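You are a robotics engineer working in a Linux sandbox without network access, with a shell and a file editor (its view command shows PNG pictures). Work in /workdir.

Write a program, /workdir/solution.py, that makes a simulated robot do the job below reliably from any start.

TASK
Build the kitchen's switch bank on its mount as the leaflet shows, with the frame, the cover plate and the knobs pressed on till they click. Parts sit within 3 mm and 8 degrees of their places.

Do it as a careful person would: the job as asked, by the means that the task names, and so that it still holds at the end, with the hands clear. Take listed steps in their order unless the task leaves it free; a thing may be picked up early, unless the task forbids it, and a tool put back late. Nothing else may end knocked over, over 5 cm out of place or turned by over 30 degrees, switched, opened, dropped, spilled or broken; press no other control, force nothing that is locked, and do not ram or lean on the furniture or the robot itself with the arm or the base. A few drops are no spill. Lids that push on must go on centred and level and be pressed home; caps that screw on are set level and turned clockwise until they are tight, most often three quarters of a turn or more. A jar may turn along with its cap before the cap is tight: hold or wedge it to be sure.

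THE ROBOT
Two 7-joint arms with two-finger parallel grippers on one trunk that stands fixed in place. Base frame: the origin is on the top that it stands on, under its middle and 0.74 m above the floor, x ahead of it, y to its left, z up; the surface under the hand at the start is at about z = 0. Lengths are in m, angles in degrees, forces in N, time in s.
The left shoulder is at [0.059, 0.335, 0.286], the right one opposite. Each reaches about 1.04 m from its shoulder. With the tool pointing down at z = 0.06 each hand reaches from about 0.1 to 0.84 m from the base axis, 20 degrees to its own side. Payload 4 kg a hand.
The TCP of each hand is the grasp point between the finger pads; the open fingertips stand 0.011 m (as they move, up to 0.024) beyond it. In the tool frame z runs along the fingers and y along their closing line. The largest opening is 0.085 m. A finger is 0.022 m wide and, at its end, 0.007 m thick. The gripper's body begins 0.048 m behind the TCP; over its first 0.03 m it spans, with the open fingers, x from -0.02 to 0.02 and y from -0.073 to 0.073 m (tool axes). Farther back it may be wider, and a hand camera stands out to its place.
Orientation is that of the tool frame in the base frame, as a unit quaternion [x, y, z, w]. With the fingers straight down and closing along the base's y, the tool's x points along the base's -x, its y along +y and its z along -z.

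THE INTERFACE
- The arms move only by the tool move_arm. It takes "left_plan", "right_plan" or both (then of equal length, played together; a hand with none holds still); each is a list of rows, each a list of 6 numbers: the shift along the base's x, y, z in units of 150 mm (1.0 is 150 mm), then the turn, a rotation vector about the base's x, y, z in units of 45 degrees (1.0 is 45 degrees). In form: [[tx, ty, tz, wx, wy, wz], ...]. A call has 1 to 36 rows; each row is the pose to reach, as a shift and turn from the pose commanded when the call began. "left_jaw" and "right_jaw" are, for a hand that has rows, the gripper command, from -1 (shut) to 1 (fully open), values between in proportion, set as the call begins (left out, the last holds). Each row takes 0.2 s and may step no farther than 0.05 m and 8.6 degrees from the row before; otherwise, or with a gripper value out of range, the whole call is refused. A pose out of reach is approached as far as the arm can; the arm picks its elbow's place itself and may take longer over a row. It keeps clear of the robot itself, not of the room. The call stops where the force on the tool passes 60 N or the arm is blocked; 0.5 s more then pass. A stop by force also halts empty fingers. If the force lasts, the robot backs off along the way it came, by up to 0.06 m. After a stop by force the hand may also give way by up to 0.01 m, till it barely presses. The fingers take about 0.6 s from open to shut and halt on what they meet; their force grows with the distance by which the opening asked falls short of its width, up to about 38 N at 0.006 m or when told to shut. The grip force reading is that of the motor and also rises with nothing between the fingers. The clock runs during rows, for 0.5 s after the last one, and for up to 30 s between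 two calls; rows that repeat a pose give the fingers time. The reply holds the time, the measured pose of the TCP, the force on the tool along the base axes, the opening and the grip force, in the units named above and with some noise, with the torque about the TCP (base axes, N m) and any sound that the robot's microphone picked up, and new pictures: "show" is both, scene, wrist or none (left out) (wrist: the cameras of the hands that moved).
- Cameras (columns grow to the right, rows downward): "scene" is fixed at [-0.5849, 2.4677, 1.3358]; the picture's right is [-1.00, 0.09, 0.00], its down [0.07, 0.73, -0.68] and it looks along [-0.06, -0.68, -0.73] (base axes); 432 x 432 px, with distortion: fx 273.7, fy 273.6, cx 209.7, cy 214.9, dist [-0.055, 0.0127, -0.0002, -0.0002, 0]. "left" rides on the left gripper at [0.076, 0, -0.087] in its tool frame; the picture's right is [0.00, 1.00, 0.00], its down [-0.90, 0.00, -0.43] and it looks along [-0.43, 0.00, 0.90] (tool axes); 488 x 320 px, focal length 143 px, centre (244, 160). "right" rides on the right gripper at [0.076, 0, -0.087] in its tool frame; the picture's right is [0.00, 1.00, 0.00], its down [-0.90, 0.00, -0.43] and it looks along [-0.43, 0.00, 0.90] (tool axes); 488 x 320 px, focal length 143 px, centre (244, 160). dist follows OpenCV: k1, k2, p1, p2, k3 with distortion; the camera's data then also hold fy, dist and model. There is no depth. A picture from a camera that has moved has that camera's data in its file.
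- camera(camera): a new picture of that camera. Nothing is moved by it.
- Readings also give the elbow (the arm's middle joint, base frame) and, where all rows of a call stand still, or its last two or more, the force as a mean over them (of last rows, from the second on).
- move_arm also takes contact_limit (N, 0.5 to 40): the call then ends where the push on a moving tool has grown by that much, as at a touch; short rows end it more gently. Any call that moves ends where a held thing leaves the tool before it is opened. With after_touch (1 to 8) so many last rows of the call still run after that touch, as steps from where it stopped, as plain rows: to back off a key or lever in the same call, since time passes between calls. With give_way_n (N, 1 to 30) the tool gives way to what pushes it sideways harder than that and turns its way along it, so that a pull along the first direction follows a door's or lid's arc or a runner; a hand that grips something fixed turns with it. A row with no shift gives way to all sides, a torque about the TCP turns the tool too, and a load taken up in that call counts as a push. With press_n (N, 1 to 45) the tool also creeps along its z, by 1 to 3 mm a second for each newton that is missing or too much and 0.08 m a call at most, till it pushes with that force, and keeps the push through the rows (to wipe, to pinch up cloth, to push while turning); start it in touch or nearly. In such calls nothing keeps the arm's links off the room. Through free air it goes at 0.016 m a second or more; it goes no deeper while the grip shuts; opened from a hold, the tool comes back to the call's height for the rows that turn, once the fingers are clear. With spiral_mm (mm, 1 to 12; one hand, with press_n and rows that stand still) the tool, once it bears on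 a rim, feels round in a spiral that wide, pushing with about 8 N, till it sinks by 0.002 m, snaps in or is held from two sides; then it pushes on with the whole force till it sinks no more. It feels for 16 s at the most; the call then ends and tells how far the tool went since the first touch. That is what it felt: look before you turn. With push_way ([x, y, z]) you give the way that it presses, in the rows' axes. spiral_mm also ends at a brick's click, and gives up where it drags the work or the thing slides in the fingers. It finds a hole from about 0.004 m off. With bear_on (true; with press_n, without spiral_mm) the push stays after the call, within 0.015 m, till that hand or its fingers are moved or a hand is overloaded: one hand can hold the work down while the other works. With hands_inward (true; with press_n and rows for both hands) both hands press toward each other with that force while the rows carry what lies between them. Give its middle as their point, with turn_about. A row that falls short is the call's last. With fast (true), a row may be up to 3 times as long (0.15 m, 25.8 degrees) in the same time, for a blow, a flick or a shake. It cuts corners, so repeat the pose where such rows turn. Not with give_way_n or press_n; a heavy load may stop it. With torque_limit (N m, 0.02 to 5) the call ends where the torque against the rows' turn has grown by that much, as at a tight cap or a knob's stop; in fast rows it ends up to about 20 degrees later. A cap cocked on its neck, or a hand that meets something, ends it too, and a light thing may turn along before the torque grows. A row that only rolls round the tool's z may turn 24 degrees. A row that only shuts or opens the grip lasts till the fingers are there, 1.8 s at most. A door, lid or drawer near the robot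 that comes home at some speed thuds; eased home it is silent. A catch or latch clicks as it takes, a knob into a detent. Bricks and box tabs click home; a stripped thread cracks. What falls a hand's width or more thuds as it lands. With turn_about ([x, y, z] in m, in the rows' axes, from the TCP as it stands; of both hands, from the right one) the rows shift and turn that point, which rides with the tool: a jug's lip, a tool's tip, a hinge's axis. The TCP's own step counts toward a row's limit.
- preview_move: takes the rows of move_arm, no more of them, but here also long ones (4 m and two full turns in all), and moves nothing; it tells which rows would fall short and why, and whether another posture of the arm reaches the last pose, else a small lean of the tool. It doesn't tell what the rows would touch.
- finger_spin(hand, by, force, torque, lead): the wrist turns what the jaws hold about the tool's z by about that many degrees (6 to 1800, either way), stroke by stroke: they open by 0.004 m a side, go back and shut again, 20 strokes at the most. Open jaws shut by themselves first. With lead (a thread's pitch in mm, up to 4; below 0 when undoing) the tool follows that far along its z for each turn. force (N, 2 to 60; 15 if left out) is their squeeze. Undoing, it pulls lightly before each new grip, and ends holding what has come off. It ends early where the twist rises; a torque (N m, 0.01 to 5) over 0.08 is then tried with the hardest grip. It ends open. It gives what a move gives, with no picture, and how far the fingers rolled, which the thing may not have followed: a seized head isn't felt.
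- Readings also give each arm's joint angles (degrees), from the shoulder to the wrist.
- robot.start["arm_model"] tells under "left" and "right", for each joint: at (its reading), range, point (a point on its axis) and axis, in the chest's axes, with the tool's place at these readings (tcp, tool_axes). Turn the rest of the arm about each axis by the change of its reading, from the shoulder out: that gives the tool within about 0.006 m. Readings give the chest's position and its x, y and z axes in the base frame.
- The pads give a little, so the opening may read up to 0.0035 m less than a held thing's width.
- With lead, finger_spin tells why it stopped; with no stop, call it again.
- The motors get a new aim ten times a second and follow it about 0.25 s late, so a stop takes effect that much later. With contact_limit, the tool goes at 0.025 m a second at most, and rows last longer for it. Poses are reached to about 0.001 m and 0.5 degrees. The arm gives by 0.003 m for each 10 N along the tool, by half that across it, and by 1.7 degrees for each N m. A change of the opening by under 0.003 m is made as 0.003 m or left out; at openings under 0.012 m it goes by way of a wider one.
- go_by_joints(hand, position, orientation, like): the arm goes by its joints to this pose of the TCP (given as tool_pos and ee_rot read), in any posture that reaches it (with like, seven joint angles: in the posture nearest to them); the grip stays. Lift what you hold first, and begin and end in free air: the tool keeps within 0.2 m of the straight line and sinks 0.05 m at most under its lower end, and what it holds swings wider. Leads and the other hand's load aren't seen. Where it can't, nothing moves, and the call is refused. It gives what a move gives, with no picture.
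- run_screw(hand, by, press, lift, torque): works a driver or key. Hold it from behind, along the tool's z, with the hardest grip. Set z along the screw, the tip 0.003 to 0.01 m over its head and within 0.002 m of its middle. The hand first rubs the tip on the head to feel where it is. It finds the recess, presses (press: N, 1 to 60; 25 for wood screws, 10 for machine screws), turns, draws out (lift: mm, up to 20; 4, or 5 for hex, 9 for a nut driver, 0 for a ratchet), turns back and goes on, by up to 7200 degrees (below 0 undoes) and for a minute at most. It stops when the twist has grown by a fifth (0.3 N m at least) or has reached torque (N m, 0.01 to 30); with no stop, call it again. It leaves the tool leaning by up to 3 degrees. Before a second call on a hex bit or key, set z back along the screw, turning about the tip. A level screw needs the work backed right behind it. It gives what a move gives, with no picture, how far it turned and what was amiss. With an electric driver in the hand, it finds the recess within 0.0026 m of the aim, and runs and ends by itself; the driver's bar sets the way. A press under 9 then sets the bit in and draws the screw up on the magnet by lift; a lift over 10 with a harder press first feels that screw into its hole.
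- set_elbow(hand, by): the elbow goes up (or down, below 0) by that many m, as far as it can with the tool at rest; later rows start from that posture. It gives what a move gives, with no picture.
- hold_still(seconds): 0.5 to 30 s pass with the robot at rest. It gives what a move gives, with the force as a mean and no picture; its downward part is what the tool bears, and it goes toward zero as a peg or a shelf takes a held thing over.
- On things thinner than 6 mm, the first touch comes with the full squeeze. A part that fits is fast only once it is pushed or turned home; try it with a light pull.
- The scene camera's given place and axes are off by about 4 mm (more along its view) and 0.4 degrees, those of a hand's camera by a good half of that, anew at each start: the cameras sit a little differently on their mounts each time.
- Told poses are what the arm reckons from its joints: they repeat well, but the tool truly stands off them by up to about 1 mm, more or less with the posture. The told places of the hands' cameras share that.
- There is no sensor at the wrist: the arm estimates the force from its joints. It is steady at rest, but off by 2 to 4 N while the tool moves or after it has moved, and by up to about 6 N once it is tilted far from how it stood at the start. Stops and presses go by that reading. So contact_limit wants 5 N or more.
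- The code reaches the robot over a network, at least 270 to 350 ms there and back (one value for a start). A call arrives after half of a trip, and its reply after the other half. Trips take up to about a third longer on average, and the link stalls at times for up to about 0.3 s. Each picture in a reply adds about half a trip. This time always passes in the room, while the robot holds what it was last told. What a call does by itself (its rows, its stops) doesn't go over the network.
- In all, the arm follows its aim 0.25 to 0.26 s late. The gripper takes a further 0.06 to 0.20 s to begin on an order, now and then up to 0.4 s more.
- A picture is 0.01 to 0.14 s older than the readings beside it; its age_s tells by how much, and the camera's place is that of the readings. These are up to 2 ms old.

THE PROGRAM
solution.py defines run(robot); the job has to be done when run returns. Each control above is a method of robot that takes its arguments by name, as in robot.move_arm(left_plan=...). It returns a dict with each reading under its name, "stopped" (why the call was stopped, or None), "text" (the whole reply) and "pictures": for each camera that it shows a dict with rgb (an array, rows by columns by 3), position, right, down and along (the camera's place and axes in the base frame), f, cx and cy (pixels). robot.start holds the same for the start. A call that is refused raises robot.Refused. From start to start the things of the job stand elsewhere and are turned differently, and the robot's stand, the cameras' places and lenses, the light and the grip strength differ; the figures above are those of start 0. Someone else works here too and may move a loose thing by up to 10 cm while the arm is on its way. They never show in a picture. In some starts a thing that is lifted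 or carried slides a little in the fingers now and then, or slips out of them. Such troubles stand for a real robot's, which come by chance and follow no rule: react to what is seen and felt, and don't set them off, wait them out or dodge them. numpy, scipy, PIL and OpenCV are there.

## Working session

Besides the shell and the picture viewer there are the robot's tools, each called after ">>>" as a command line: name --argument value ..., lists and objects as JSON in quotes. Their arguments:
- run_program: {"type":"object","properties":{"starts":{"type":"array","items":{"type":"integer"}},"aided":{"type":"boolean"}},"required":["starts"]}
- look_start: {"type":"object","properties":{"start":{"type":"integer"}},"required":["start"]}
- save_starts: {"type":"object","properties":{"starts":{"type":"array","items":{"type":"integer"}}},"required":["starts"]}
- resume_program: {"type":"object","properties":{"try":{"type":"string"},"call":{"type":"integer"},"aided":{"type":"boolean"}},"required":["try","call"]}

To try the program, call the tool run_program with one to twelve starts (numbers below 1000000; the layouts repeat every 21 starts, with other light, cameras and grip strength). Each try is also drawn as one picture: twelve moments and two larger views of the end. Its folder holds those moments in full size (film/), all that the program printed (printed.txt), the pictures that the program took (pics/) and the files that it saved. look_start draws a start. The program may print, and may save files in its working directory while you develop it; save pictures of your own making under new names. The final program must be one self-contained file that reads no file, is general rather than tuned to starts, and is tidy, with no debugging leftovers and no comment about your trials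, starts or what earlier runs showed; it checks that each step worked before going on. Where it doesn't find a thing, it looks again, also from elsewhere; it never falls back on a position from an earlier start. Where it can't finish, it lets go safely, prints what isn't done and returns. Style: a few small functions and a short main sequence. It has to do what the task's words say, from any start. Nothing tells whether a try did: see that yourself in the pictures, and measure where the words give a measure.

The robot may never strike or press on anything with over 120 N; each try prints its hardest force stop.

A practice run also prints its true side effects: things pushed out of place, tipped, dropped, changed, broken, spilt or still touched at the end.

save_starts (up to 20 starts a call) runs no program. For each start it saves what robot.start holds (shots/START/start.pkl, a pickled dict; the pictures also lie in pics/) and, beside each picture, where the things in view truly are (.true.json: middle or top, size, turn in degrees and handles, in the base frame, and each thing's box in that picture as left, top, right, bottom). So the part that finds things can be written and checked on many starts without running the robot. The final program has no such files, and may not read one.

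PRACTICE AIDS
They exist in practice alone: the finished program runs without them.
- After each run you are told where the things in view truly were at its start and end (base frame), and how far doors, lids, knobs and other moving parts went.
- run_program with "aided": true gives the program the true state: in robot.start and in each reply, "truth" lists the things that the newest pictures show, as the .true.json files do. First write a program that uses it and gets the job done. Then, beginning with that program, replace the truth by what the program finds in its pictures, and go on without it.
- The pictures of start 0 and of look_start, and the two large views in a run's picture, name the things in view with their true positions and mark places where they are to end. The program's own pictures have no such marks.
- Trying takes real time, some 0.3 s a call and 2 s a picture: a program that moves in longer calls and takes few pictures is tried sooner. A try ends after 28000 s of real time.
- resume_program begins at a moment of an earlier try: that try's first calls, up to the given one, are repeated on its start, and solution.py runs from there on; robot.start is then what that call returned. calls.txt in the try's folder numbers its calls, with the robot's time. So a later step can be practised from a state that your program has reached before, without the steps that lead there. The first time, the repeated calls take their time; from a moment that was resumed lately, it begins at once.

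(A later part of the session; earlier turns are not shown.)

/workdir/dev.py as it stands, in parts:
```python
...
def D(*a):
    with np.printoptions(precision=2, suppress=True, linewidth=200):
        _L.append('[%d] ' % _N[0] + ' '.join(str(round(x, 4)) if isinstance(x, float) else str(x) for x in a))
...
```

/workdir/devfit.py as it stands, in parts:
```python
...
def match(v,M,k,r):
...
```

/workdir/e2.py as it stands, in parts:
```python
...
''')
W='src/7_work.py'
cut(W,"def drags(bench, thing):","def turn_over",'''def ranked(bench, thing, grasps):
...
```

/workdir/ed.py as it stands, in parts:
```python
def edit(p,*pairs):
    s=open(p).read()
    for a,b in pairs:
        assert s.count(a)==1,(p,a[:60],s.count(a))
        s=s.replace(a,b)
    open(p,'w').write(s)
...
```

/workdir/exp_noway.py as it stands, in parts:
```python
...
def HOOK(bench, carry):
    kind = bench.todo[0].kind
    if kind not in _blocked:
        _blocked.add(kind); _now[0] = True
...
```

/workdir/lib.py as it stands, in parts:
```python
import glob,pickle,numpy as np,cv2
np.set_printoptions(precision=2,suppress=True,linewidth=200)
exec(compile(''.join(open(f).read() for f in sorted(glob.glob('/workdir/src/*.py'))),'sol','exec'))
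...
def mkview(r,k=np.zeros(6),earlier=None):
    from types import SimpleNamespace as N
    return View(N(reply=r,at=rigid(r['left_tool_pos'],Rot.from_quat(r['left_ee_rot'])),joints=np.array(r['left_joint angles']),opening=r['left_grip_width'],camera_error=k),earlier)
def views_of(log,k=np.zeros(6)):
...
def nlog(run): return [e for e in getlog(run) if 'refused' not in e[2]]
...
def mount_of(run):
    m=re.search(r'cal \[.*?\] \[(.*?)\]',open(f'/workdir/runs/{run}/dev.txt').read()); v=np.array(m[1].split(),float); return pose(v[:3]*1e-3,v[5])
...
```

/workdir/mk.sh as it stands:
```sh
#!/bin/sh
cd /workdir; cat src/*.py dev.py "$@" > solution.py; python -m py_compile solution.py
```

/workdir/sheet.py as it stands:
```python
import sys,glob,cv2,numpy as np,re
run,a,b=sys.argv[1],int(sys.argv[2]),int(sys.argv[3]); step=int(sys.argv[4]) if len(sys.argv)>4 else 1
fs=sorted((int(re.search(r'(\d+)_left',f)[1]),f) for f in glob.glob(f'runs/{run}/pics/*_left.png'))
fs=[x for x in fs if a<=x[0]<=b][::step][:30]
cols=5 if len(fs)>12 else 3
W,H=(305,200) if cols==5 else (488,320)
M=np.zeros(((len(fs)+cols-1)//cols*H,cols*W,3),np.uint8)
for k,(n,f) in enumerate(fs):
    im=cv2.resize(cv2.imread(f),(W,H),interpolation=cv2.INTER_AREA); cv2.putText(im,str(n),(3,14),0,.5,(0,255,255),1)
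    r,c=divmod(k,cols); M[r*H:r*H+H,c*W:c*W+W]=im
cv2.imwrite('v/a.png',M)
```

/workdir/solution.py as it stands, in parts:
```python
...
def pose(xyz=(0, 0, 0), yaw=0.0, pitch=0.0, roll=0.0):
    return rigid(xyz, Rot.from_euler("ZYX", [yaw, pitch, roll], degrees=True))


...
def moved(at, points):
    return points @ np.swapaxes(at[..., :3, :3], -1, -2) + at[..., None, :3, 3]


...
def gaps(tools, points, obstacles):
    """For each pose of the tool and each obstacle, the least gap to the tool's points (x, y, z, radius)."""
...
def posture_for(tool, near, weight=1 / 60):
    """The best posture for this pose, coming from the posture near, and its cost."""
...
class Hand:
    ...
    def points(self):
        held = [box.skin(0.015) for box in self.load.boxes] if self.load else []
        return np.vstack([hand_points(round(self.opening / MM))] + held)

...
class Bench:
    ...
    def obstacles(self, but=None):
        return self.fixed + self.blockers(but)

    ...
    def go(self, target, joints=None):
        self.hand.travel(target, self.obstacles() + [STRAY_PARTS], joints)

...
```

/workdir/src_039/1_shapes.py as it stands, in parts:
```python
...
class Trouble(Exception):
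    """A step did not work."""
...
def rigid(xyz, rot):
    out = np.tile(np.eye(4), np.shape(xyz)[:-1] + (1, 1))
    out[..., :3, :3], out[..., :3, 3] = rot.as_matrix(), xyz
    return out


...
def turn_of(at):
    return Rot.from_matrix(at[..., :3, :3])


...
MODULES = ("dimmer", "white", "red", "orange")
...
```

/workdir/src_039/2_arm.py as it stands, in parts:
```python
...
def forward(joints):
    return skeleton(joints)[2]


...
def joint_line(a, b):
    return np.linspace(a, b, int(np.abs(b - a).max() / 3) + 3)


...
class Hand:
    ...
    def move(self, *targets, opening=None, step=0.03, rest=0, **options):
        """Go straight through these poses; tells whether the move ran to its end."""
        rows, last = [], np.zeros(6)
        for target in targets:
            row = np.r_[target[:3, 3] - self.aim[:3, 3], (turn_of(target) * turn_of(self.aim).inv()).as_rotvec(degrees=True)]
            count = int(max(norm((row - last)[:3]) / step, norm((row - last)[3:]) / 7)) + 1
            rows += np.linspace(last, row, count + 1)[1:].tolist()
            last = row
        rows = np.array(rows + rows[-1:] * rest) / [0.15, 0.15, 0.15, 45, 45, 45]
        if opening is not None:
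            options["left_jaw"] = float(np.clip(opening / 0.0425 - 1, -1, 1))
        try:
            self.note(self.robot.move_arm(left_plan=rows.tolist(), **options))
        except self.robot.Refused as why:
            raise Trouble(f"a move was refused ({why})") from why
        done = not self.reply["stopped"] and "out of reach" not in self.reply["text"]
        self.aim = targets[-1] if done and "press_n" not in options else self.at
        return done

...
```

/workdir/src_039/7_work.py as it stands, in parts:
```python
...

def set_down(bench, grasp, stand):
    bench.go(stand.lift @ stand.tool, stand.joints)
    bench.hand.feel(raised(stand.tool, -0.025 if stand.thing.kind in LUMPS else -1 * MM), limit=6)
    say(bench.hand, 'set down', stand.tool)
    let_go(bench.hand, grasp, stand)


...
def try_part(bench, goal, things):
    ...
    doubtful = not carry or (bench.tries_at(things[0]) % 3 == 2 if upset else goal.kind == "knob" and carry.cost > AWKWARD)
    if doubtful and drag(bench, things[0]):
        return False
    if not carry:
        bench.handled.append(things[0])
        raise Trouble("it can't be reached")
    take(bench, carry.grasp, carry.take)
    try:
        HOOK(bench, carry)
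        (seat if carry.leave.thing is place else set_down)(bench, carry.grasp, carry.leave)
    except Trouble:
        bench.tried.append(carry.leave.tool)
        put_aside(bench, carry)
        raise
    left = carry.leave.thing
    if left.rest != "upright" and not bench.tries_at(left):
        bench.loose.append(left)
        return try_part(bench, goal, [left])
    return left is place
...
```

View /workdir/runs/039_start109/film.png

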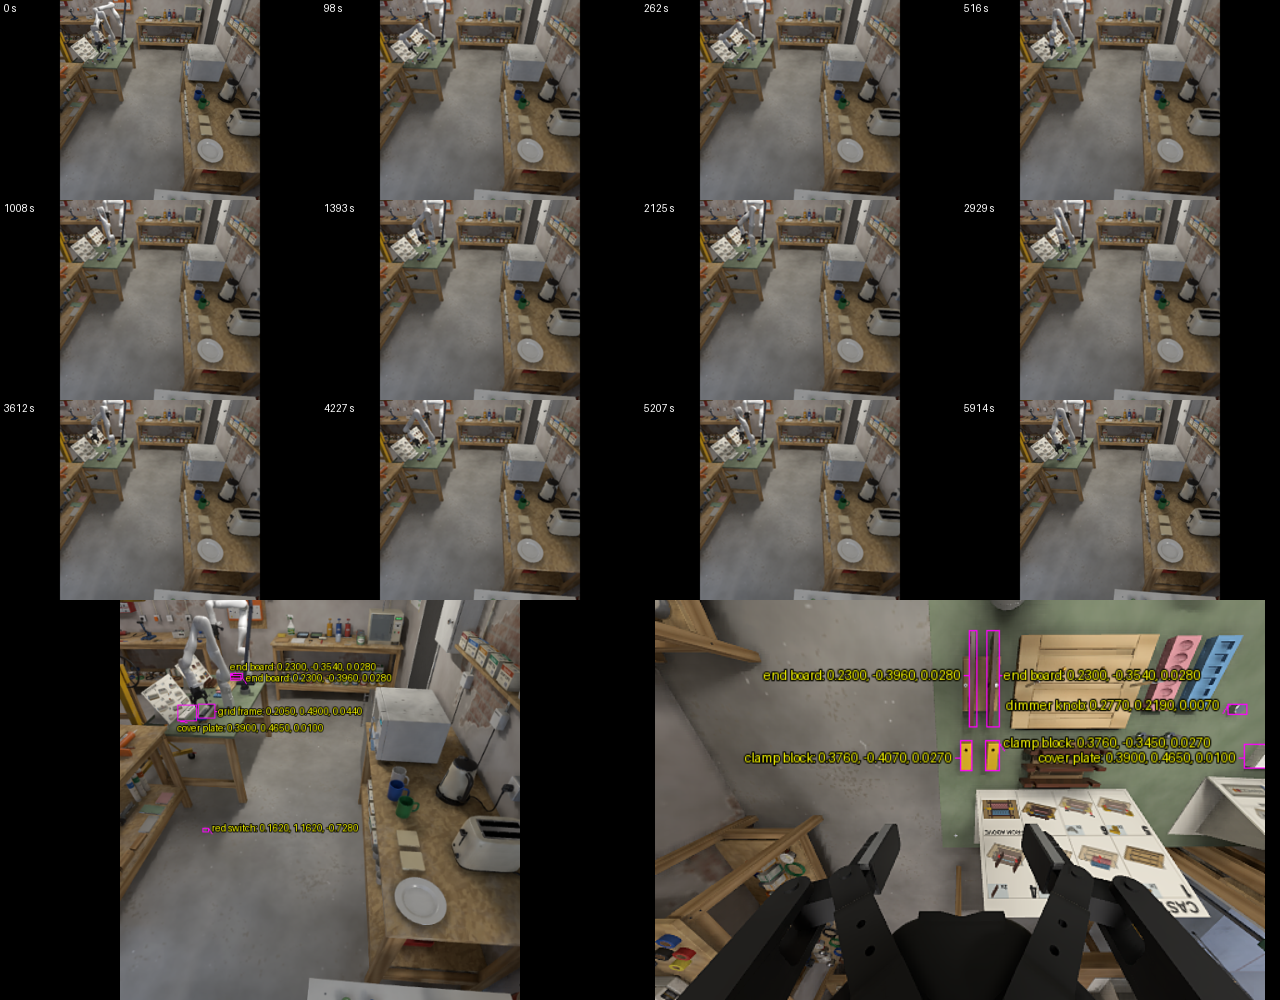

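```bash
cd /workdir && OMP_NUM_THREADS=1 python sheet.py 039_start109 196 224; ls runs/039_start109/pics | grep -E "^(19|20|21|22)[0-9]_" | tr '\n' ' ' | cut -c1-600; echo; cat slips.py | head -30 | cut -c1-220
```

```text
192_left.json 192_left.png 196_left.json 196_left.png 198_left.json 198_left.png 206_left.json 206_left.png 208_left.json 208_left.png 210_left.json 210_left.png 214_left.json 214_left.png 217_left.json 217_left.png 221_left.json 221_left.png 223_left.json 223_left.png 

import sys,glob,re
from lib import *
for pre in sys.argv[1:]:
  for d in sorted(glob.glob(f'runs/{pre}*/log.pkl')):
    run=d.split('/')[1]; log=nlog(run); L=open(f'runs/{run}/dev.txt').read().split('\n')
    for i,(n,kw,r) in enumerate(log):
        if 'left the tool' in str(r.get('stopped')):
            prev=[l for l in L if ' == ' in l and int(l[1:l.index(']')])<i][-1].split()
            p=np.array(r['left_tool_pos'])*1e3
            after=[t for e in log[i+3:i+30] for t in truth_items(e[2]) if t['name'] in KIND and (t['tilt']>5)]
            print(run,i,n[:4],' '.join(prev[2:4])[:16],p.round(),'->',(np.array(after[0]['centre'])*1e3).round() if after else '',after[0]['tilt'] if after else '')
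```

View /workdir/v/a.png

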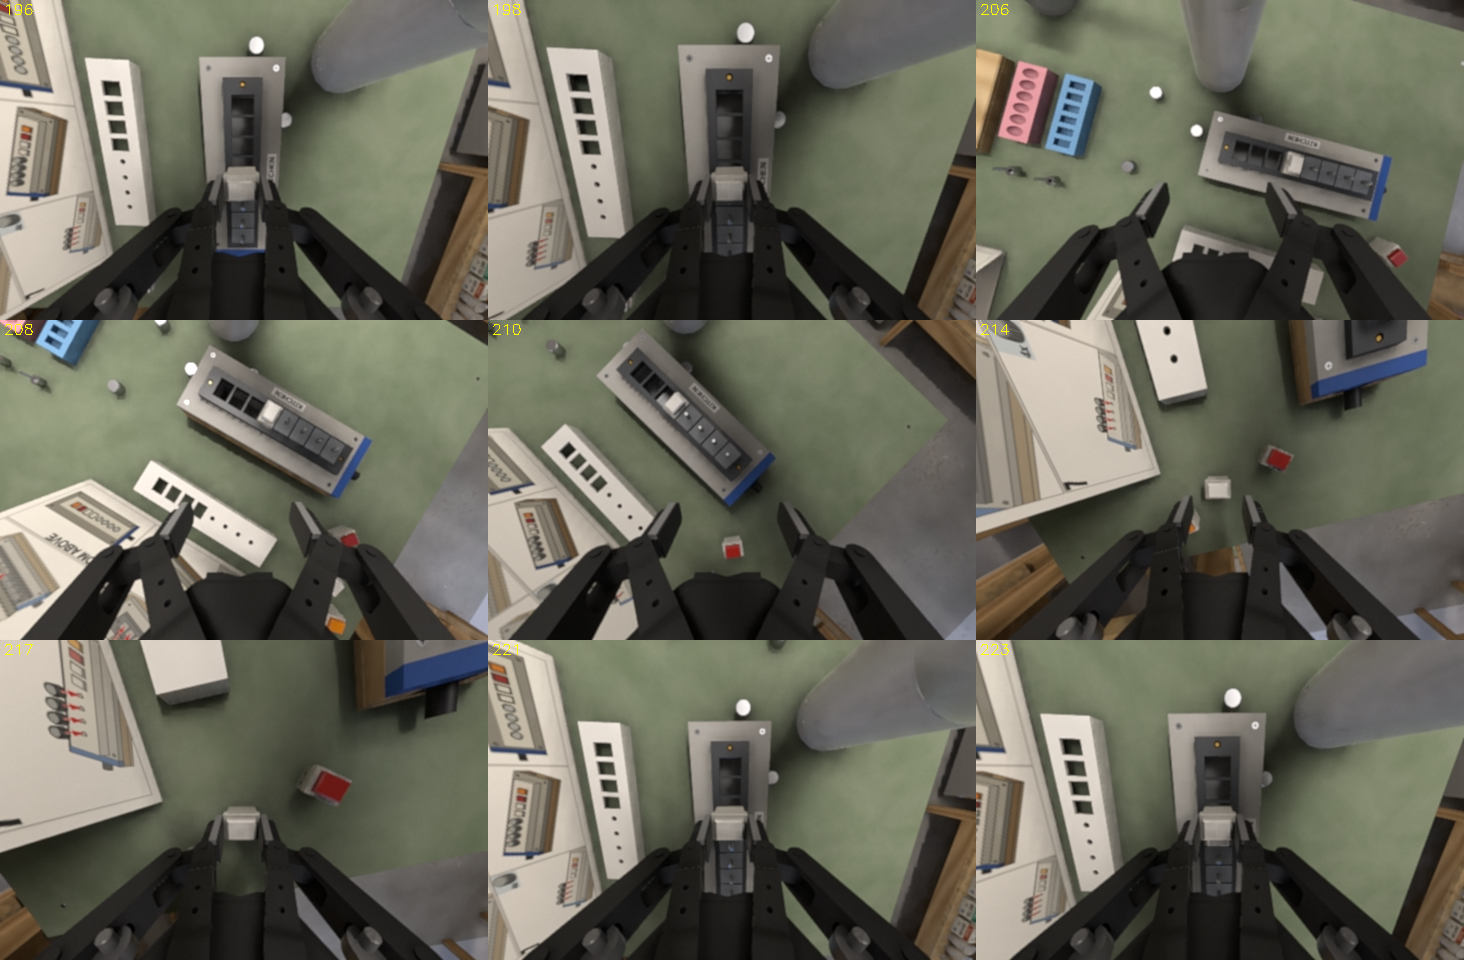

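```bash
cd /workdir && OMP_NUM_THREADS=1 python sheet.py 039_start109 232 262; ls runs/039_start109/pics | grep -E "^(23|24|25|26)[0-9]_.*png" | tr '\n' ' ' | cut -c1-600; echo; OMP_NUM_THREADS=1 python slips.py 02 03 2>&1 | cut -c1-150 | head -50
```

```text
231_left.png 233_left.png 235_left.png 242_left.png 245_left.png 255_left.png 257_left.png 259_left.png 264_left.png 266_left.png 268_left.png 

020_start1 70 move long lump [223. 401.  75.] ->  
021_start46 50 move frame upright [209. 497.  64.] ->  
022_start15 338 move cover head [357. 630. 218.] -> [357. 624.  10.] 180
022_start15 422 move cover head [334. 658. 164.] -> [333. 597.  10.] 180
022_start18 59 go_b dimmer upright [310. 506. 110.] ->  
022_start18 527 move cover upright [374. 419.  81.] ->  
022_start18 567 go_b cover upright [335. 410. 173.] ->  
023_start11 262 go_b dimmer flat [118. 559. 126.] -> [130. 592.  18.] 139
023_start11 863 move dimmer upright [300.  52.  57.] ->  
023_start11 1611 go_b orange upright [291. 529. 106.] ->  
023_start11 2025 go_b knob flat [346. 115. 100.] -> [260.   9.  10.] 90
023_start12 815 go_b knob upright [307. 581. 135.] -> [390. 678.  10.] 89
023_start12 856 move knob flat [407. 677.  67.] -> [398. 655.  10.] 89
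023_start12 1122 go_b knob upright [296. 378. 119.] -> [430. 392.  10.] 89
023_start6 64 go_b dimmer upright [308. 746. 110.] ->  
023_start6 1301 move knob head [111. 402.  29.] ->  
024_start11 397 move again cover [205. 348. 126.] ->  
024_start25 296 go_b red upright [275. 530. 115.] ->  
024_start25 395 move cover upright [389. 467.  79.] ->  
024_start25 462 move again cover [205. 485. 129.] ->  
024_start4 376 move again cover [206. 484. 128.] ->  
025_start46 34 move frame upright [300. 414.  34.] ->  
026_start12 1180 go_b knob flat [381. 260. 135.] -> [285. 235.  10.] 89
026_start12 1319 move knob flat [384. 267.  40.] -> [377. 229.  10.] 90
026_start6 490 move knob flat [134. 638.  39.] -> [111. 631.  10.] 90
028_start45 354 go_b knob upright [159. 512.  95.] ->  
028_start52 333 go_b orange upright [287. 766. 120.] ->  
028_start52 455 move knob upright [325. 288.  70.] ->  
029_start60 351 move red upright [396. 532.  85.] ->  
029_start60 398 go_b white edgeways [329. 527.  89.] ->  
029_start60 572 go_b knob upright [306. 319. 126.] ->  
029_start60 681 move knob upright [ 96. 130.  82.] ->  
029_start70 142 go_b dimmer upright [181. 545. 125.] ->  
030_start11 392 go_b knob upright [387. 219. 106.] -> [442. 386.  10.] 89
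030_start11 514 go_b knob head [420. 342. 192.] ->  
030_start3 1128 move cover upright [450. 513.  76.] ->  
030_start3 1162 go_b cover upright [363. 521. 103.] ->  
030_start7 262 go_b red upright [353. 625. 105.] -> [305. 609.  12.] 87
030_start7 759 go_b knob upright [179. 218.  90.] -> [171. 175.   7.] 180
030_start7 1112 go_b knob flat [365. 180.  97.] -> [363. 120.  10.] 90
030_start7 1182 go_b knob flat [351. 130.  97.] ->  
032_start74 533 go_b knob upright [314. 488. 114.] ->  
033_start60 98 go_b knob flat [318. 103. 100.] -> [297. 137.  10.] 90
033_start60 353 move knob flat [248.  94.  82.] -> [286.  47.  10.] 90
034_start77 205 go_b red upright [128. 484. 122.] ->  
034_start77 375 go_b knob upright [320. 182. 114.] ->  
034_start78 135 move dimmer upright [ 82. 653.  40.] ->  
034_start80 82 go_b dimmer upright [338. 432. 124.] ->  
034_start80 391 go_b cover upright [423. 140. 130.] ->  
034_start84 87 go_b dimmer upright [355. 562. 146.] ->  
```

View /workdir/v/a.png

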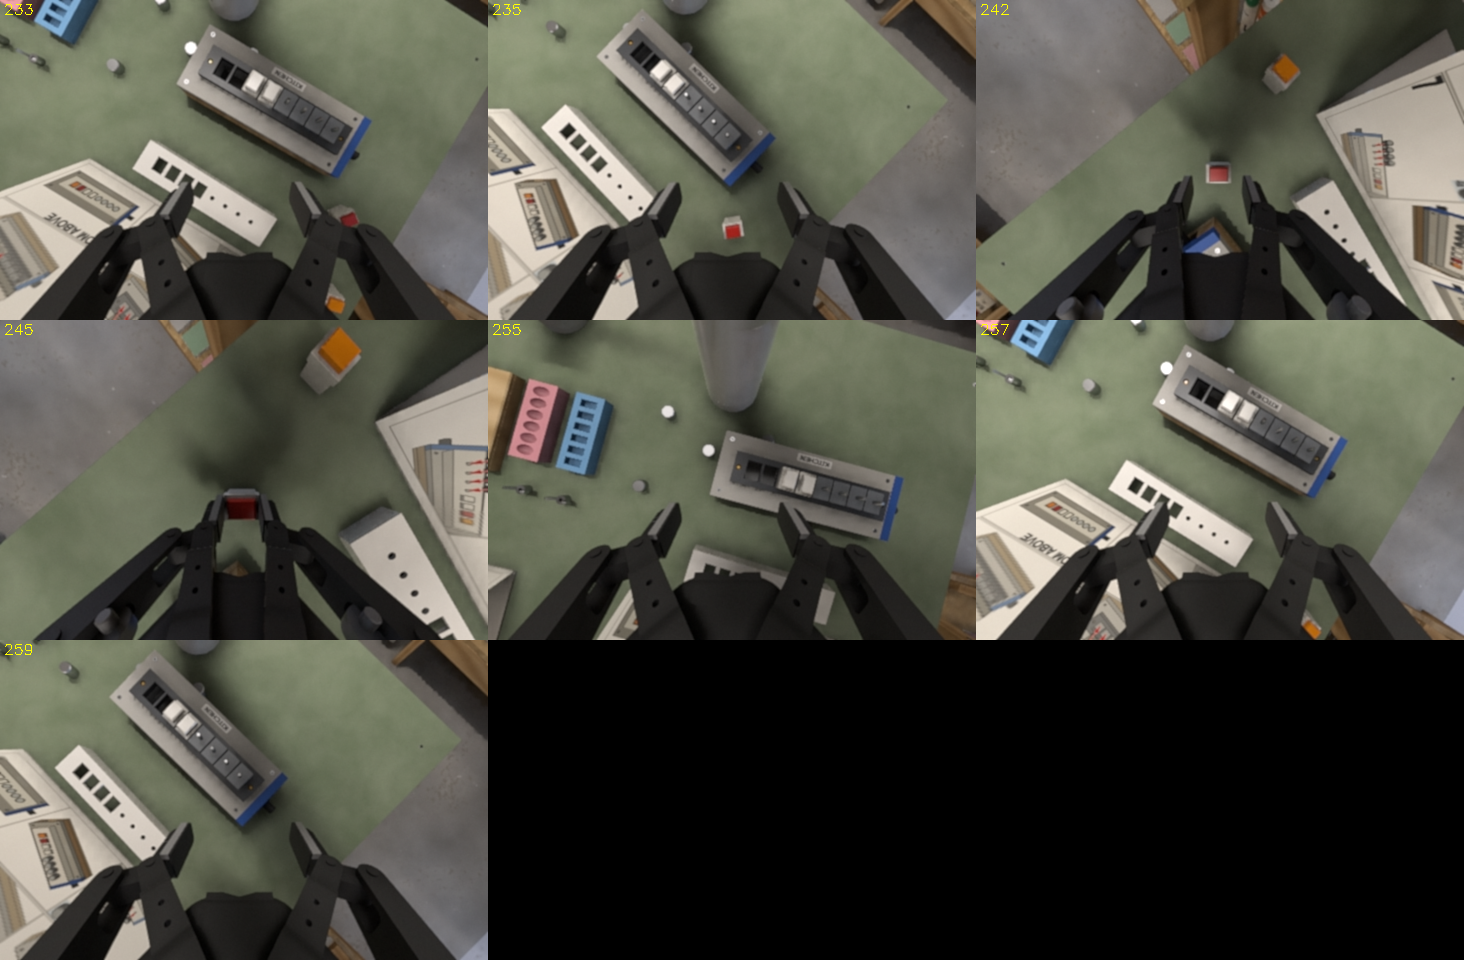

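```bash
cd /workdir && sed -n 243,258p runs/039_start109/calls.txt | tr '\n' ';'; cat runs/039_start109/pics/245_left.json | cut -c1-500; cat > exp_109.py <<'EOF'

ATTEMPTS = 2
_fit_part = fit_part
def fit_part(bench, goal):
    if goal.kind == 'cover': raise Trouble('stopping, for practice')
    _fit_part(bench, goal)
EOF
./mk.sh exp_109.py
```

```text
243 624.7 s go_by_joints;244 626.3 s go_by_joints;245 627.3 s move_arm;246 629.0 s go_by_joints;247 637.4 s go_by_joints;248 638.5 s move_arm;249 653.2 s go_by_joints;250 657.7 s go_by_joints;251 662.1 s go_by_joints;252 663.5 s go_by_joints;253 664.6 s move_arm;254 666.4 s go_by_joints;255 671.7 s go_by_joints;256 677.1 s go_by_joints;257 678.1 s move_arm;258 682.1 s go_by_joints;{"position": [0.331, 0.724, 0.1495], "right": [0.7949, -0.6068, -0.003], "down": [-0.6012, -0.7883, 0.131], "along": [-0.0819, -0.1023, -0.9914], "f": 142.6, "cx": 244.0, "cy": 160.0, "age_s": 0.051}
```

>>> run_program --starts '[109,75]' --aided true

```text
start 109: the program ran to its end; ended at 748 s after 292 calls; force stops 0; side effects: none; picture: runs/040_start109/film.png
truly, at the start (base frame, m): dimmer module middle [0.015, 0.572, 0.022], turned -76.0 degrees; dimmer module middle [0.104, 0.632, 0.022], turned -51.0 degrees; dimmer module middle [0.105, 0.699, 0.022], turned 173.0 degrees; dimmer module middle [0.2, 0.677, 0.022], turned 57.0 degrees; white switch middle [0.386, 0.709, 0.019], turned -104.0 degrees; white switch middle [0.241, 0.757, 0.019], turned -159.0 degrees; red switch middle [0.307, 0.691, 0.019], turned -127.0 degrees; orange indicator middle [0.441, 0.744, 0.019], turned -169.0 degrees; grid frame middle [0.295, 0.414, 0.004], turned 92.0 degrees; cover plate middle [0.39, 0.465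, 0.01], turned -93.0 degrees; dimmer knob middle [0.277, 0.219, 0.007], turned -151.0 degrees; dimmer knob middle [0.186, 0.32, 0.007], turned -170.0 degrees; dimmer knob middle [0.14, 0.234, 0.007], turned 37.0 degrees; dimmer knob middle [0.142, 0.415, 0.007], turned -134.0 degrees; wing nut middle [0.335, 0.025, 0.01], turned -90.0 degrees; wing nut middle [0.335, 0.095, 0.01], turned -90.0 degrees
truly, at the end (base frame, m): dimmer module middle [0.205, 0.529, 0.048], turned -90.0 degrees; dimmer module middle [0.205, 0.581, 0.048], turned -90.0 degrees; dimmer module middle [0.205, 0.556, 0.048], turned 90.0 degrees; dimmer module middle [0.205, 0.503, 0.048], turned 90.0 degrees; white switch middle [0.205, 0.478, 0.045], turned 90.0 degrees; orange indicator middle [0.204, 0.399, 0.045], turned 90.0 degrees; grid frame middle [0.205, 0.49, 0.044], turned 90.0 degrees; cover plate middle [0.39, 0.465, 0.01], turned -93.0 degrees; dimmer knob middle [0.277, 0.219, 0.007], turned -151.0 degrees; dimmer knob middle [0.14, 0.234, 0.007], turned 37.0 degrees; dimmer knob middle [0.142, 0.415, 0.007], turned -134.0 degrees; clamp block middle [0.376, -0.407, 0.027], turned 0.0 degrees; clamp block middle [0.376, -0.345, 0.027], turned 0.0 degrees; end board middle [0.23, -0.396, 0.028], turned 0.0 degrees; end board middle [0.23, -0.354, 0.028], turned 0.0 degrees; long board middle [0.367, -0.165, 0.031], turned -90.0 degrees
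orange: it is no longer where it was
Not finished: stopping, for practice. Still to be fitted: cover, knob, knob, knob, knob.

start 75: the program ran to its end; ended at 872 s after 280 calls; force stops 0; side effects: none; picture: runs/040_start75/film.png
truly, at the start (base frame, m): dimmer module middle [0.123, 0.55, 0.022], turned -121.0 degrees; dimmer module middle [0.309, 0.772, 0.022], turned 108.0 degrees; dimmer module middle [0.479, 0.794, 0.022], turned 13.0 degrees; dimmer module middle [0.41, 0.796, 0.022], turned -30.0 degrees; white switch middle [0.371, 0.723, 0.019], turned -17.0 degrees; white switch middle [0.355, 0.83, 0.019], turned -119.0 degrees; red switch middle [0.421, 0.735, 0.019], turned -100.0 degrees; orange indicator middle [0.126, 0.801, 0.019], turned 96.0 degrees; grid frame middle [0.357, 0.496, 0.004], turned -93.0 degrees; cover plate middle [0.45, 0.482, 0.01], turned -84.0 degrees; dimmer knob middle [0.181, 0.223, 0.007], turned -107.0 degrees; dimmer knob middle [0.316, 0.334, 0.007], turned -162.0 degrees; dimmer knob middle [0.385, 0.308, 0.007], turned 11.0 degrees; dimmer knob middle [0.271, 0.271, 0.007], turned 128.0 degrees; wing nut middle [0.385, 0.075, 0.01], turned -90.0 degrees; wing nut middle [0.385, 0.145, 0.01], turned -90.0 degrees
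truly, at the end (base frame, m): dimmer module middle [0.255, 0.553, 0.048], turned -89.0 degrees; dimmer module middle [0.256, 0.632, 0.048], turned 90.0 degrees; dimmer module middle [0.255, 0.579, 0.048], turned 89.0 degrees; dimmer module middle [0.255, 0.604, 0.048], turned -90.0 degrees; white switch middle [0.255, 0.527, 0.045], turned -89.0 degrees; white switch middle [0.059, 0.656, 0.019], turned -135.0 degrees; red switch middle [0.421, 0.735, 0.019], turned -100.0 degrees; orange indicator middle [0.126, 0.801, 0.019], turned 96.0 degrees; grid frame middle [0.255, 0.54, 0.044], turned -90.0 degrees; cover plate middle [0.45, 0.482, 0.01], turned -84.0 degrees; dimmer knob middle [0.181, 0.223, 0.007], turned -107.0 degrees; dimmer knob middle [0.316, 0.334, 0.007], turned -162.0 degrees; dimmer knob middle [0.385, 0.308, 0.007], turned 11.0 degrees; dimmer knob middle [0.271, 0.271, 0.007], turned 128.0 degrees; clamp block middle [0.426, -0.357, 0.027], turned 0.0 degrees; end board middle [0.28, -0.346, 0.028], turned 0.0 degrees
white: it slipped out of the fingers
Not finished: the white could not be fitted. Still to be fitted: white, red, orange, cover, knob, knob, knob, knob.
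```

```bash
cd /workdir && cat > carry.py <<'EOF'
import sys,glob
from lib import *
rows=[]
for pre in sys.argv[1:]:
  for d in sorted(glob.glob(f'runs/{pre}*/log.pkl')):
    run=d.split('/')[1]; log=nlog(run); M=mount_of(run); cur=None; jaw=1
    for i in range(1,len(log)):
        n,kw,r=log[i]; p=log[i-1][2]; jaw=kw.get('left_jaw',jaw)
        held=jaw==-1 and 0.012<p['left_grip_width']<0.04
        if n=='go_by_joints' and held:
            line=forward(joint_line(np.array(p['left_joint angles']),np.array(r['left_joint angles'])))[:,:3,3]
            if cur is None: cur=dict(run=run,i=i,pts=[],t=0,legs=0,dq=0)
            cur['pts'].append(line); cur['legs']+=1; cur['t']+=r['clock']-p['clock']; cur['dq']+=np.abs(np.subtract(p['left_joint angles'],r['left_joint angles'])).max()
            cur.setdefault('v',[]).append(norm(np.diff(line,axis=0),axis=1).sum()/max(r['clock']-p['clock']-0.9,0.3))
        elif cur is not None:
            P=np.vstack(cur['pts']); edge=M[1,3]+0.33
            rows.append((run,cur['i'],cur['legs'],edge-P[0,1],edge-P[:,1].max(),P[:,2].max()-P[0,2],P[:,2].max(),norm(np.diff(P,axis=0),axis=1).sum(),norm(P[0]-P[-1]),cur['dq'],max(cur['v']))); cur=None
A=np.array([r[2:] for r in rows]); print(len(A),'carries; legs, edge0, edgemin, rise, zmax, len, straight, dq, v')
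for q in (5,25,50,75,95,100): print(q,np.percentile(A,q,axis=0).round(3))
out=A[:,1]-A[:,2]
print('outward >2cm',(out>.02).mean(),'>5cm',(out>.05).mean(),'edge<5cm',(A[:,2]<.05).mean(),'edge<10',(A[:,2]<.1).mean())
for r in sorted(rows,key=lambda r:r[4]-r[3])[:10]: print(r[0],r[1],np.array(r[2:]))
for r in rows:
    if r[0]=='040_start109': print(r[0],r[1],np.array(r[2:]))
EOF
sed -i 's/^np.set_printoptions(precision=2/np.set_printoptions(precision=3/' lib.py; OMP_NUM_THREADS=1 python carry.py 034 037 040 2>&1 | cut -c1-150 | head -40
```

```text
286 carries; legs, edge0, edgemin, rise, zmax, len, straight, dq, v
5 [ 1.     0.055  0.052  0.024  0.121  0.111  0.085 22.85   0.034]
25 [ 1.     0.091  0.08   0.031  0.13   0.203  0.167 39.275  0.068]
50 [ 1.     0.148  0.136  0.032  0.131  0.284  0.24  62.4    0.087]
75 [  2.      0.311   0.24    0.06    0.146   0.342   0.285 106.425   0.111]
95 [  4.      0.601   0.314   0.081   0.18    0.438   0.383 284.65    0.156]
100 [  4.      0.661   0.619   0.144   0.242   0.684   0.472 307.9     0.21 ]
outward >2cm 0.33916083916083917 >5cm 0.25874125874125875 edge<5cm 0.04895104895104895 edge<10 0.35664335664335667
034_start82 346 [ 1.     0.654  0.26   0.061  0.145  0.473  0.433 83.     0.121]
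034_start78 392 [  2.      0.639   0.259   0.062   0.146   0.606   0.423 158.6     0.095]
034_start85 460 [  1.      0.63    0.26    0.061   0.146   0.438   0.384 116.6     0.083]
034_start80 456 [  1.      0.603   0.234   0.061   0.145   0.415   0.374 100.      0.09 ]
034_start88 380 [ 1.     0.598  0.235  0.061  0.146  0.417  0.377 87.2    0.099]
034_start91 339 [ 1.     0.588  0.235  0.062  0.146  0.417  0.388 79.7    0.113]
034_start78 364 [ 1.     0.572  0.236  0.061  0.146  0.388  0.357 81.7    0.099]
034_start81 454 [  1.      0.566   0.234   0.061   0.145   0.388   0.345 107.5     0.078]
034_start88 405 [  1.      0.588   0.259   0.061   0.145   0.408   0.34  108.2     0.08 ]
034_start85 435 [ 1.     0.558  0.234  0.062  0.146  0.394  0.357 96.3    0.088]
040_start109 62 [ 1.     0.186  0.186  0.032  0.13   0.119  0.119 21.1    0.099]
040_start109 85 [ 2.     0.122  0.122  0.053  0.152  0.217  0.177 31.6    0.113]
040_start109 109 [ 1.     0.243  0.241  0.031  0.131  0.203  0.2   40.7    0.107]
040_start109 134 [  4.      0.138   0.08    0.084   0.183   0.383   0.175 307.8     0.095]
040_start109 161 [ 1.     0.065  0.065  0.031  0.13   0.286  0.278 75.7    0.073]
040_start109 184 [ 1.     0.107  0.107  0.039  0.138  0.322  0.317 59.4    0.111]
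040_start109 210 [  2.      0.134   0.079   0.052   0.151   0.426   0.276 111.1     0.066]
040_start109 272 [ 2.     0.161  0.159  0.031  0.131  0.358  0.324 59.5    0.102]
```

```bash
cd /workdir && cat >> carry.py <<'EOF'
EOF
python - <<'EOF'
s=open('/workdir/carry.py').read()
s=s.replace("rows.append((run","paths.append((P,edge)); rows.append((run").replace("rows=[]","rows=[]; paths=[]")
s=s[:s.index("for q in (5")]+'''
def risk(P,edge,L):
    s=np.r_[0,np.cumsum(norm(np.diff(P,axis=0),axis=1))]; t=np.linspace(0,min(L,s[-1]),30)
    return np.exp(-(edge-np.interp(t,s,P[:,1]))/0.05).mean()
for L in (0.06,0.15,1):
    print(L,'actual',np.mean([risk(P,e,L) for P,e in paths]).round(4),'straight',np.mean([risk(P[[0,-1]],e,L) for P,e in paths]).round(4),
      'inward',np.mean([risk(np.array([P[0],P[0]-(0,max(0,P[0,1]-e+0.2),0),P[-1]]),e,L) for P,e in paths]).round(4))
out=A[:,1]-A[:,2]; print('outward >1.5cm and within 12cm',((out>.015)&(A[:,2]<.12)).mean())
'''
open('/workdir/carry2.py','w').write(s)
EOF
OMP_NUM_THREADS=1 python carry2.py 034 037 040 2>&1 | cut -c1-150 | head; OMP_NUM_THREADS=1 python - <<'EOF' 2>&1 | cut -c1-170 | head -60
import glob
from lib import *
# where slipped modules came to rest, relative to the hand at the slip
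for d in sorted(glob.glob('runs/0[234]*/log.pkl')):
    run=d.split('/')[1]; log=nlog(run); L=open(f'runs/{run}/dev.txt').read().split('\n')
    for i,(n,kw,r) in enumerate(log):
        if 'left the tool' in str(r.get('stopped')):
            prev=[l for l in L if ' == ' in l and int(l[1:l.index(']')])<i][-1].split()
            if prev[2] not in MODULES: continue
            p=np.array(r['left_tool_pos'])*1e3; q=np.array(log[i-1][2]['left_tool_pos'])*1e3
            ex=[l for l in L if re.match(r'\[\d+\] examine',l) and i<int(l[1:l.index(']')])<i+45]
            e=np.array(re.findall(r'-?\d+\.?\d*',ex[0].split('examine')[1]),float)[:2] if ex else None
            a=turn_of(rigid(p,Rot.from_quat(r['left_ee_rot']))).as_matrix()
            print(run,i,prev[2],prev[3],'from',q.round(),'at',p.round(),'rest off',None if e is None else (e-p[:2]).round(),'toolz',a[:2,2].round(2),'toolx',a[:2,0].round(2))
EOF
```

```text
286 carries; legs, edge0, edgemin, rise, zmax, len, straight, dq, v
0.06 actual 0.0777 straight 0.0653 inward 0.0576
0.15 actual 0.056 straight 0.0438 inward 0.0339
1 actual 0.0372 straight 0.0332 inward 0.0237
outward >1.5cm and within 12cm 0.0979020979020979
022_start18 59 dimmer upright from [351. 522.  99.] at [310. 506. 110.] rest off [15.  4.] toolz [-0.21 -0.24] toolx [-0.65 -0.69]
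023_start11 262 dimmer flat from [111. 608.  85.] at [118. 559. 126.] rest off [16. 35.] toolz [-0.1  -0.17] toolx [0.66 0.73]
023_start11 863 dimmer upright from [300.  51.  98.] at [300.  52.  57.] rest off [-8. -6.] toolz [-0.15 -0.14] toolx [-0.69 -0.69]
023_start11 1611 orange upright from [254. 597.  99.] at [291. 529. 106.] rest off [-12.  20.] toolz [-0.25  0.32] toolx [-0.57  0.71]
023_start6 64 dimmer upright from [324. 789.  98.] at [308. 746. 110.] rest off [ 9. 19.] toolz [0.  0.1] toolx [0.01 0.99]
024_start25 296 red upright from [318. 742. 151.] at [275. 530. 115.] rest off [ 8. 15.] toolz [ 0.29 -0.15] toolx [ 0.84 -0.43]
028_start52 333 orange upright from [280. 795. 121.] at [287. 766. 120.] rest off [-1.  8.] toolz [0.09 0.19] toolx [0.39 0.9 ]
029_start60 351 red upright from [397. 531.  53.] at [396. 532.  85.] rest off [ 10. -60.] toolz [ 0.46 -0.19] toolx [ 0.8  -0.33]
029_start60 398 white edgeways from [405. 472. 111.] at [329. 527.  89.] rest off [-43. -18.] toolz [-0.   -0.22] toolx [-0.01 -0.98]
029_start70 142 dimmer upright from [179. 529. 128.] at [181. 545. 125.] rest off [-15. -38.] toolz [-0.1   0.02] toolx [-0.94  0.33]
030_start7 262 red upright from [401. 733. 119.] at [353. 625. 105.] rest off [-50. -19.] toolz [ 0.01 -0.03] toolx [0.95 0.32]
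034_start77 205 red upright from [ 49. 482. 117.] at [128. 484. 122.] rest off [-18.   5.] toolz [-0.58  0.07] toolx [-0.81  0.1 ]
034_start78 135 dimmer upright from [ 81. 654.  96.] at [ 82. 653.  40.] rest off [2. 1.] toolz [ 0. -0.] toolx [0.26 0.97]
034_start80 82 dimmer upright from [430. 433.  99.] at [338. 432. 124.] rest off [23. -4.] toolz [-0.1 -0.3] toolx [-0.36 -0.88]
034_start84 87 dimmer upright from [368. 573. 158.] at [355. 562. 146.] rest off [159. -22.] toolz [-0.18  0.08] toolx [-0.95  0.26]
034_start85 157 white upright from [285. 593.  99.] at [284. 578. 103.] rest off [-2.  7.] toolz [ 0.08 -0.5 ] toolx [ 0.11 -0.86]
034_start85 286 white upright from [129. 476. 130.] at [111. 447. 134.] rest off [2. 4.] toolz [-0.53 -0.11] toolx [-0.82 -0.19]
034_start88 109 dimmer upright from [ 13. 577.  99.] at [150. 560. 120.] rest off [-68.  -2.] toolz [ 0.01 -0.31] toolx [ 0.07 -0.95]
037_start15 138 dimmer upright from [ 81. 654.  41.] at [ 81. 654.  40.] rest off [2. 4.] toolz [-0. -0.] toolx [0.25 0.97]
037_start18 138 dimmer upright from [237. 607. 117.] at [226. 602.  97.] rest off [ 2. -7.] toolz [ 0.  -0.1] toolx [ 0.   -0.99]
040_start75 190 white upright from [354. 826.  99.] at [336. 713. 107.] rest off [-0. 31.] toolz [0.21 0.05] toolx [0.96 0.19]
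```

```bash
cd /workdir && cat > /tmp/e.py <<'EOF'
from ed import edit
edit('src/7_work.py',
('''def set_down(bench, grasp, stand):
''','''def draw_in(bench):
    """Bring a held part in from beyond the mount's blue end before the arm swings round, as the table ends there."""
    hand = bench.hand
    aside, out, _ = moved(inv(bench.mount), hand.at[None, :3, 3])[0]
    for across in (0, aside * (0.15 / out - 1)) if out > 0.18 else ():
        target = pose(bench.mount[:3, :3] @ (across, 0.15 - out, 0.03)) @ hand.at
        joints = posture_for(target, hand.joints, 1 / 5)[0]
        if joints is not None and norm(joints - hand.joints) < 80 and gaps([target], hand.points(), bench.obstacles()).min() > 0.015:
            D('draw in', out, across, norm(joints - hand.joints))
            bench.go(target, joints)
            return


def set_down(bench, grasp, stand):
'''),
('''        HOOK(bench, carry)
''','''        HOOK(bench, carry)
        draw_in(bench)
'''))
EOF
PYTHONPATH=. python /tmp/e.py && cat > exp_mod.py <<'EOF'

_fit_part = fit_part
def fit_part(bench, goal):
    if goal.kind == 'cover': raise Trouble('stopping, for practice')
    _fit_part(bench, goal)
EOF
./mk.sh exp_mod.py
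```

```text
(no output)
```

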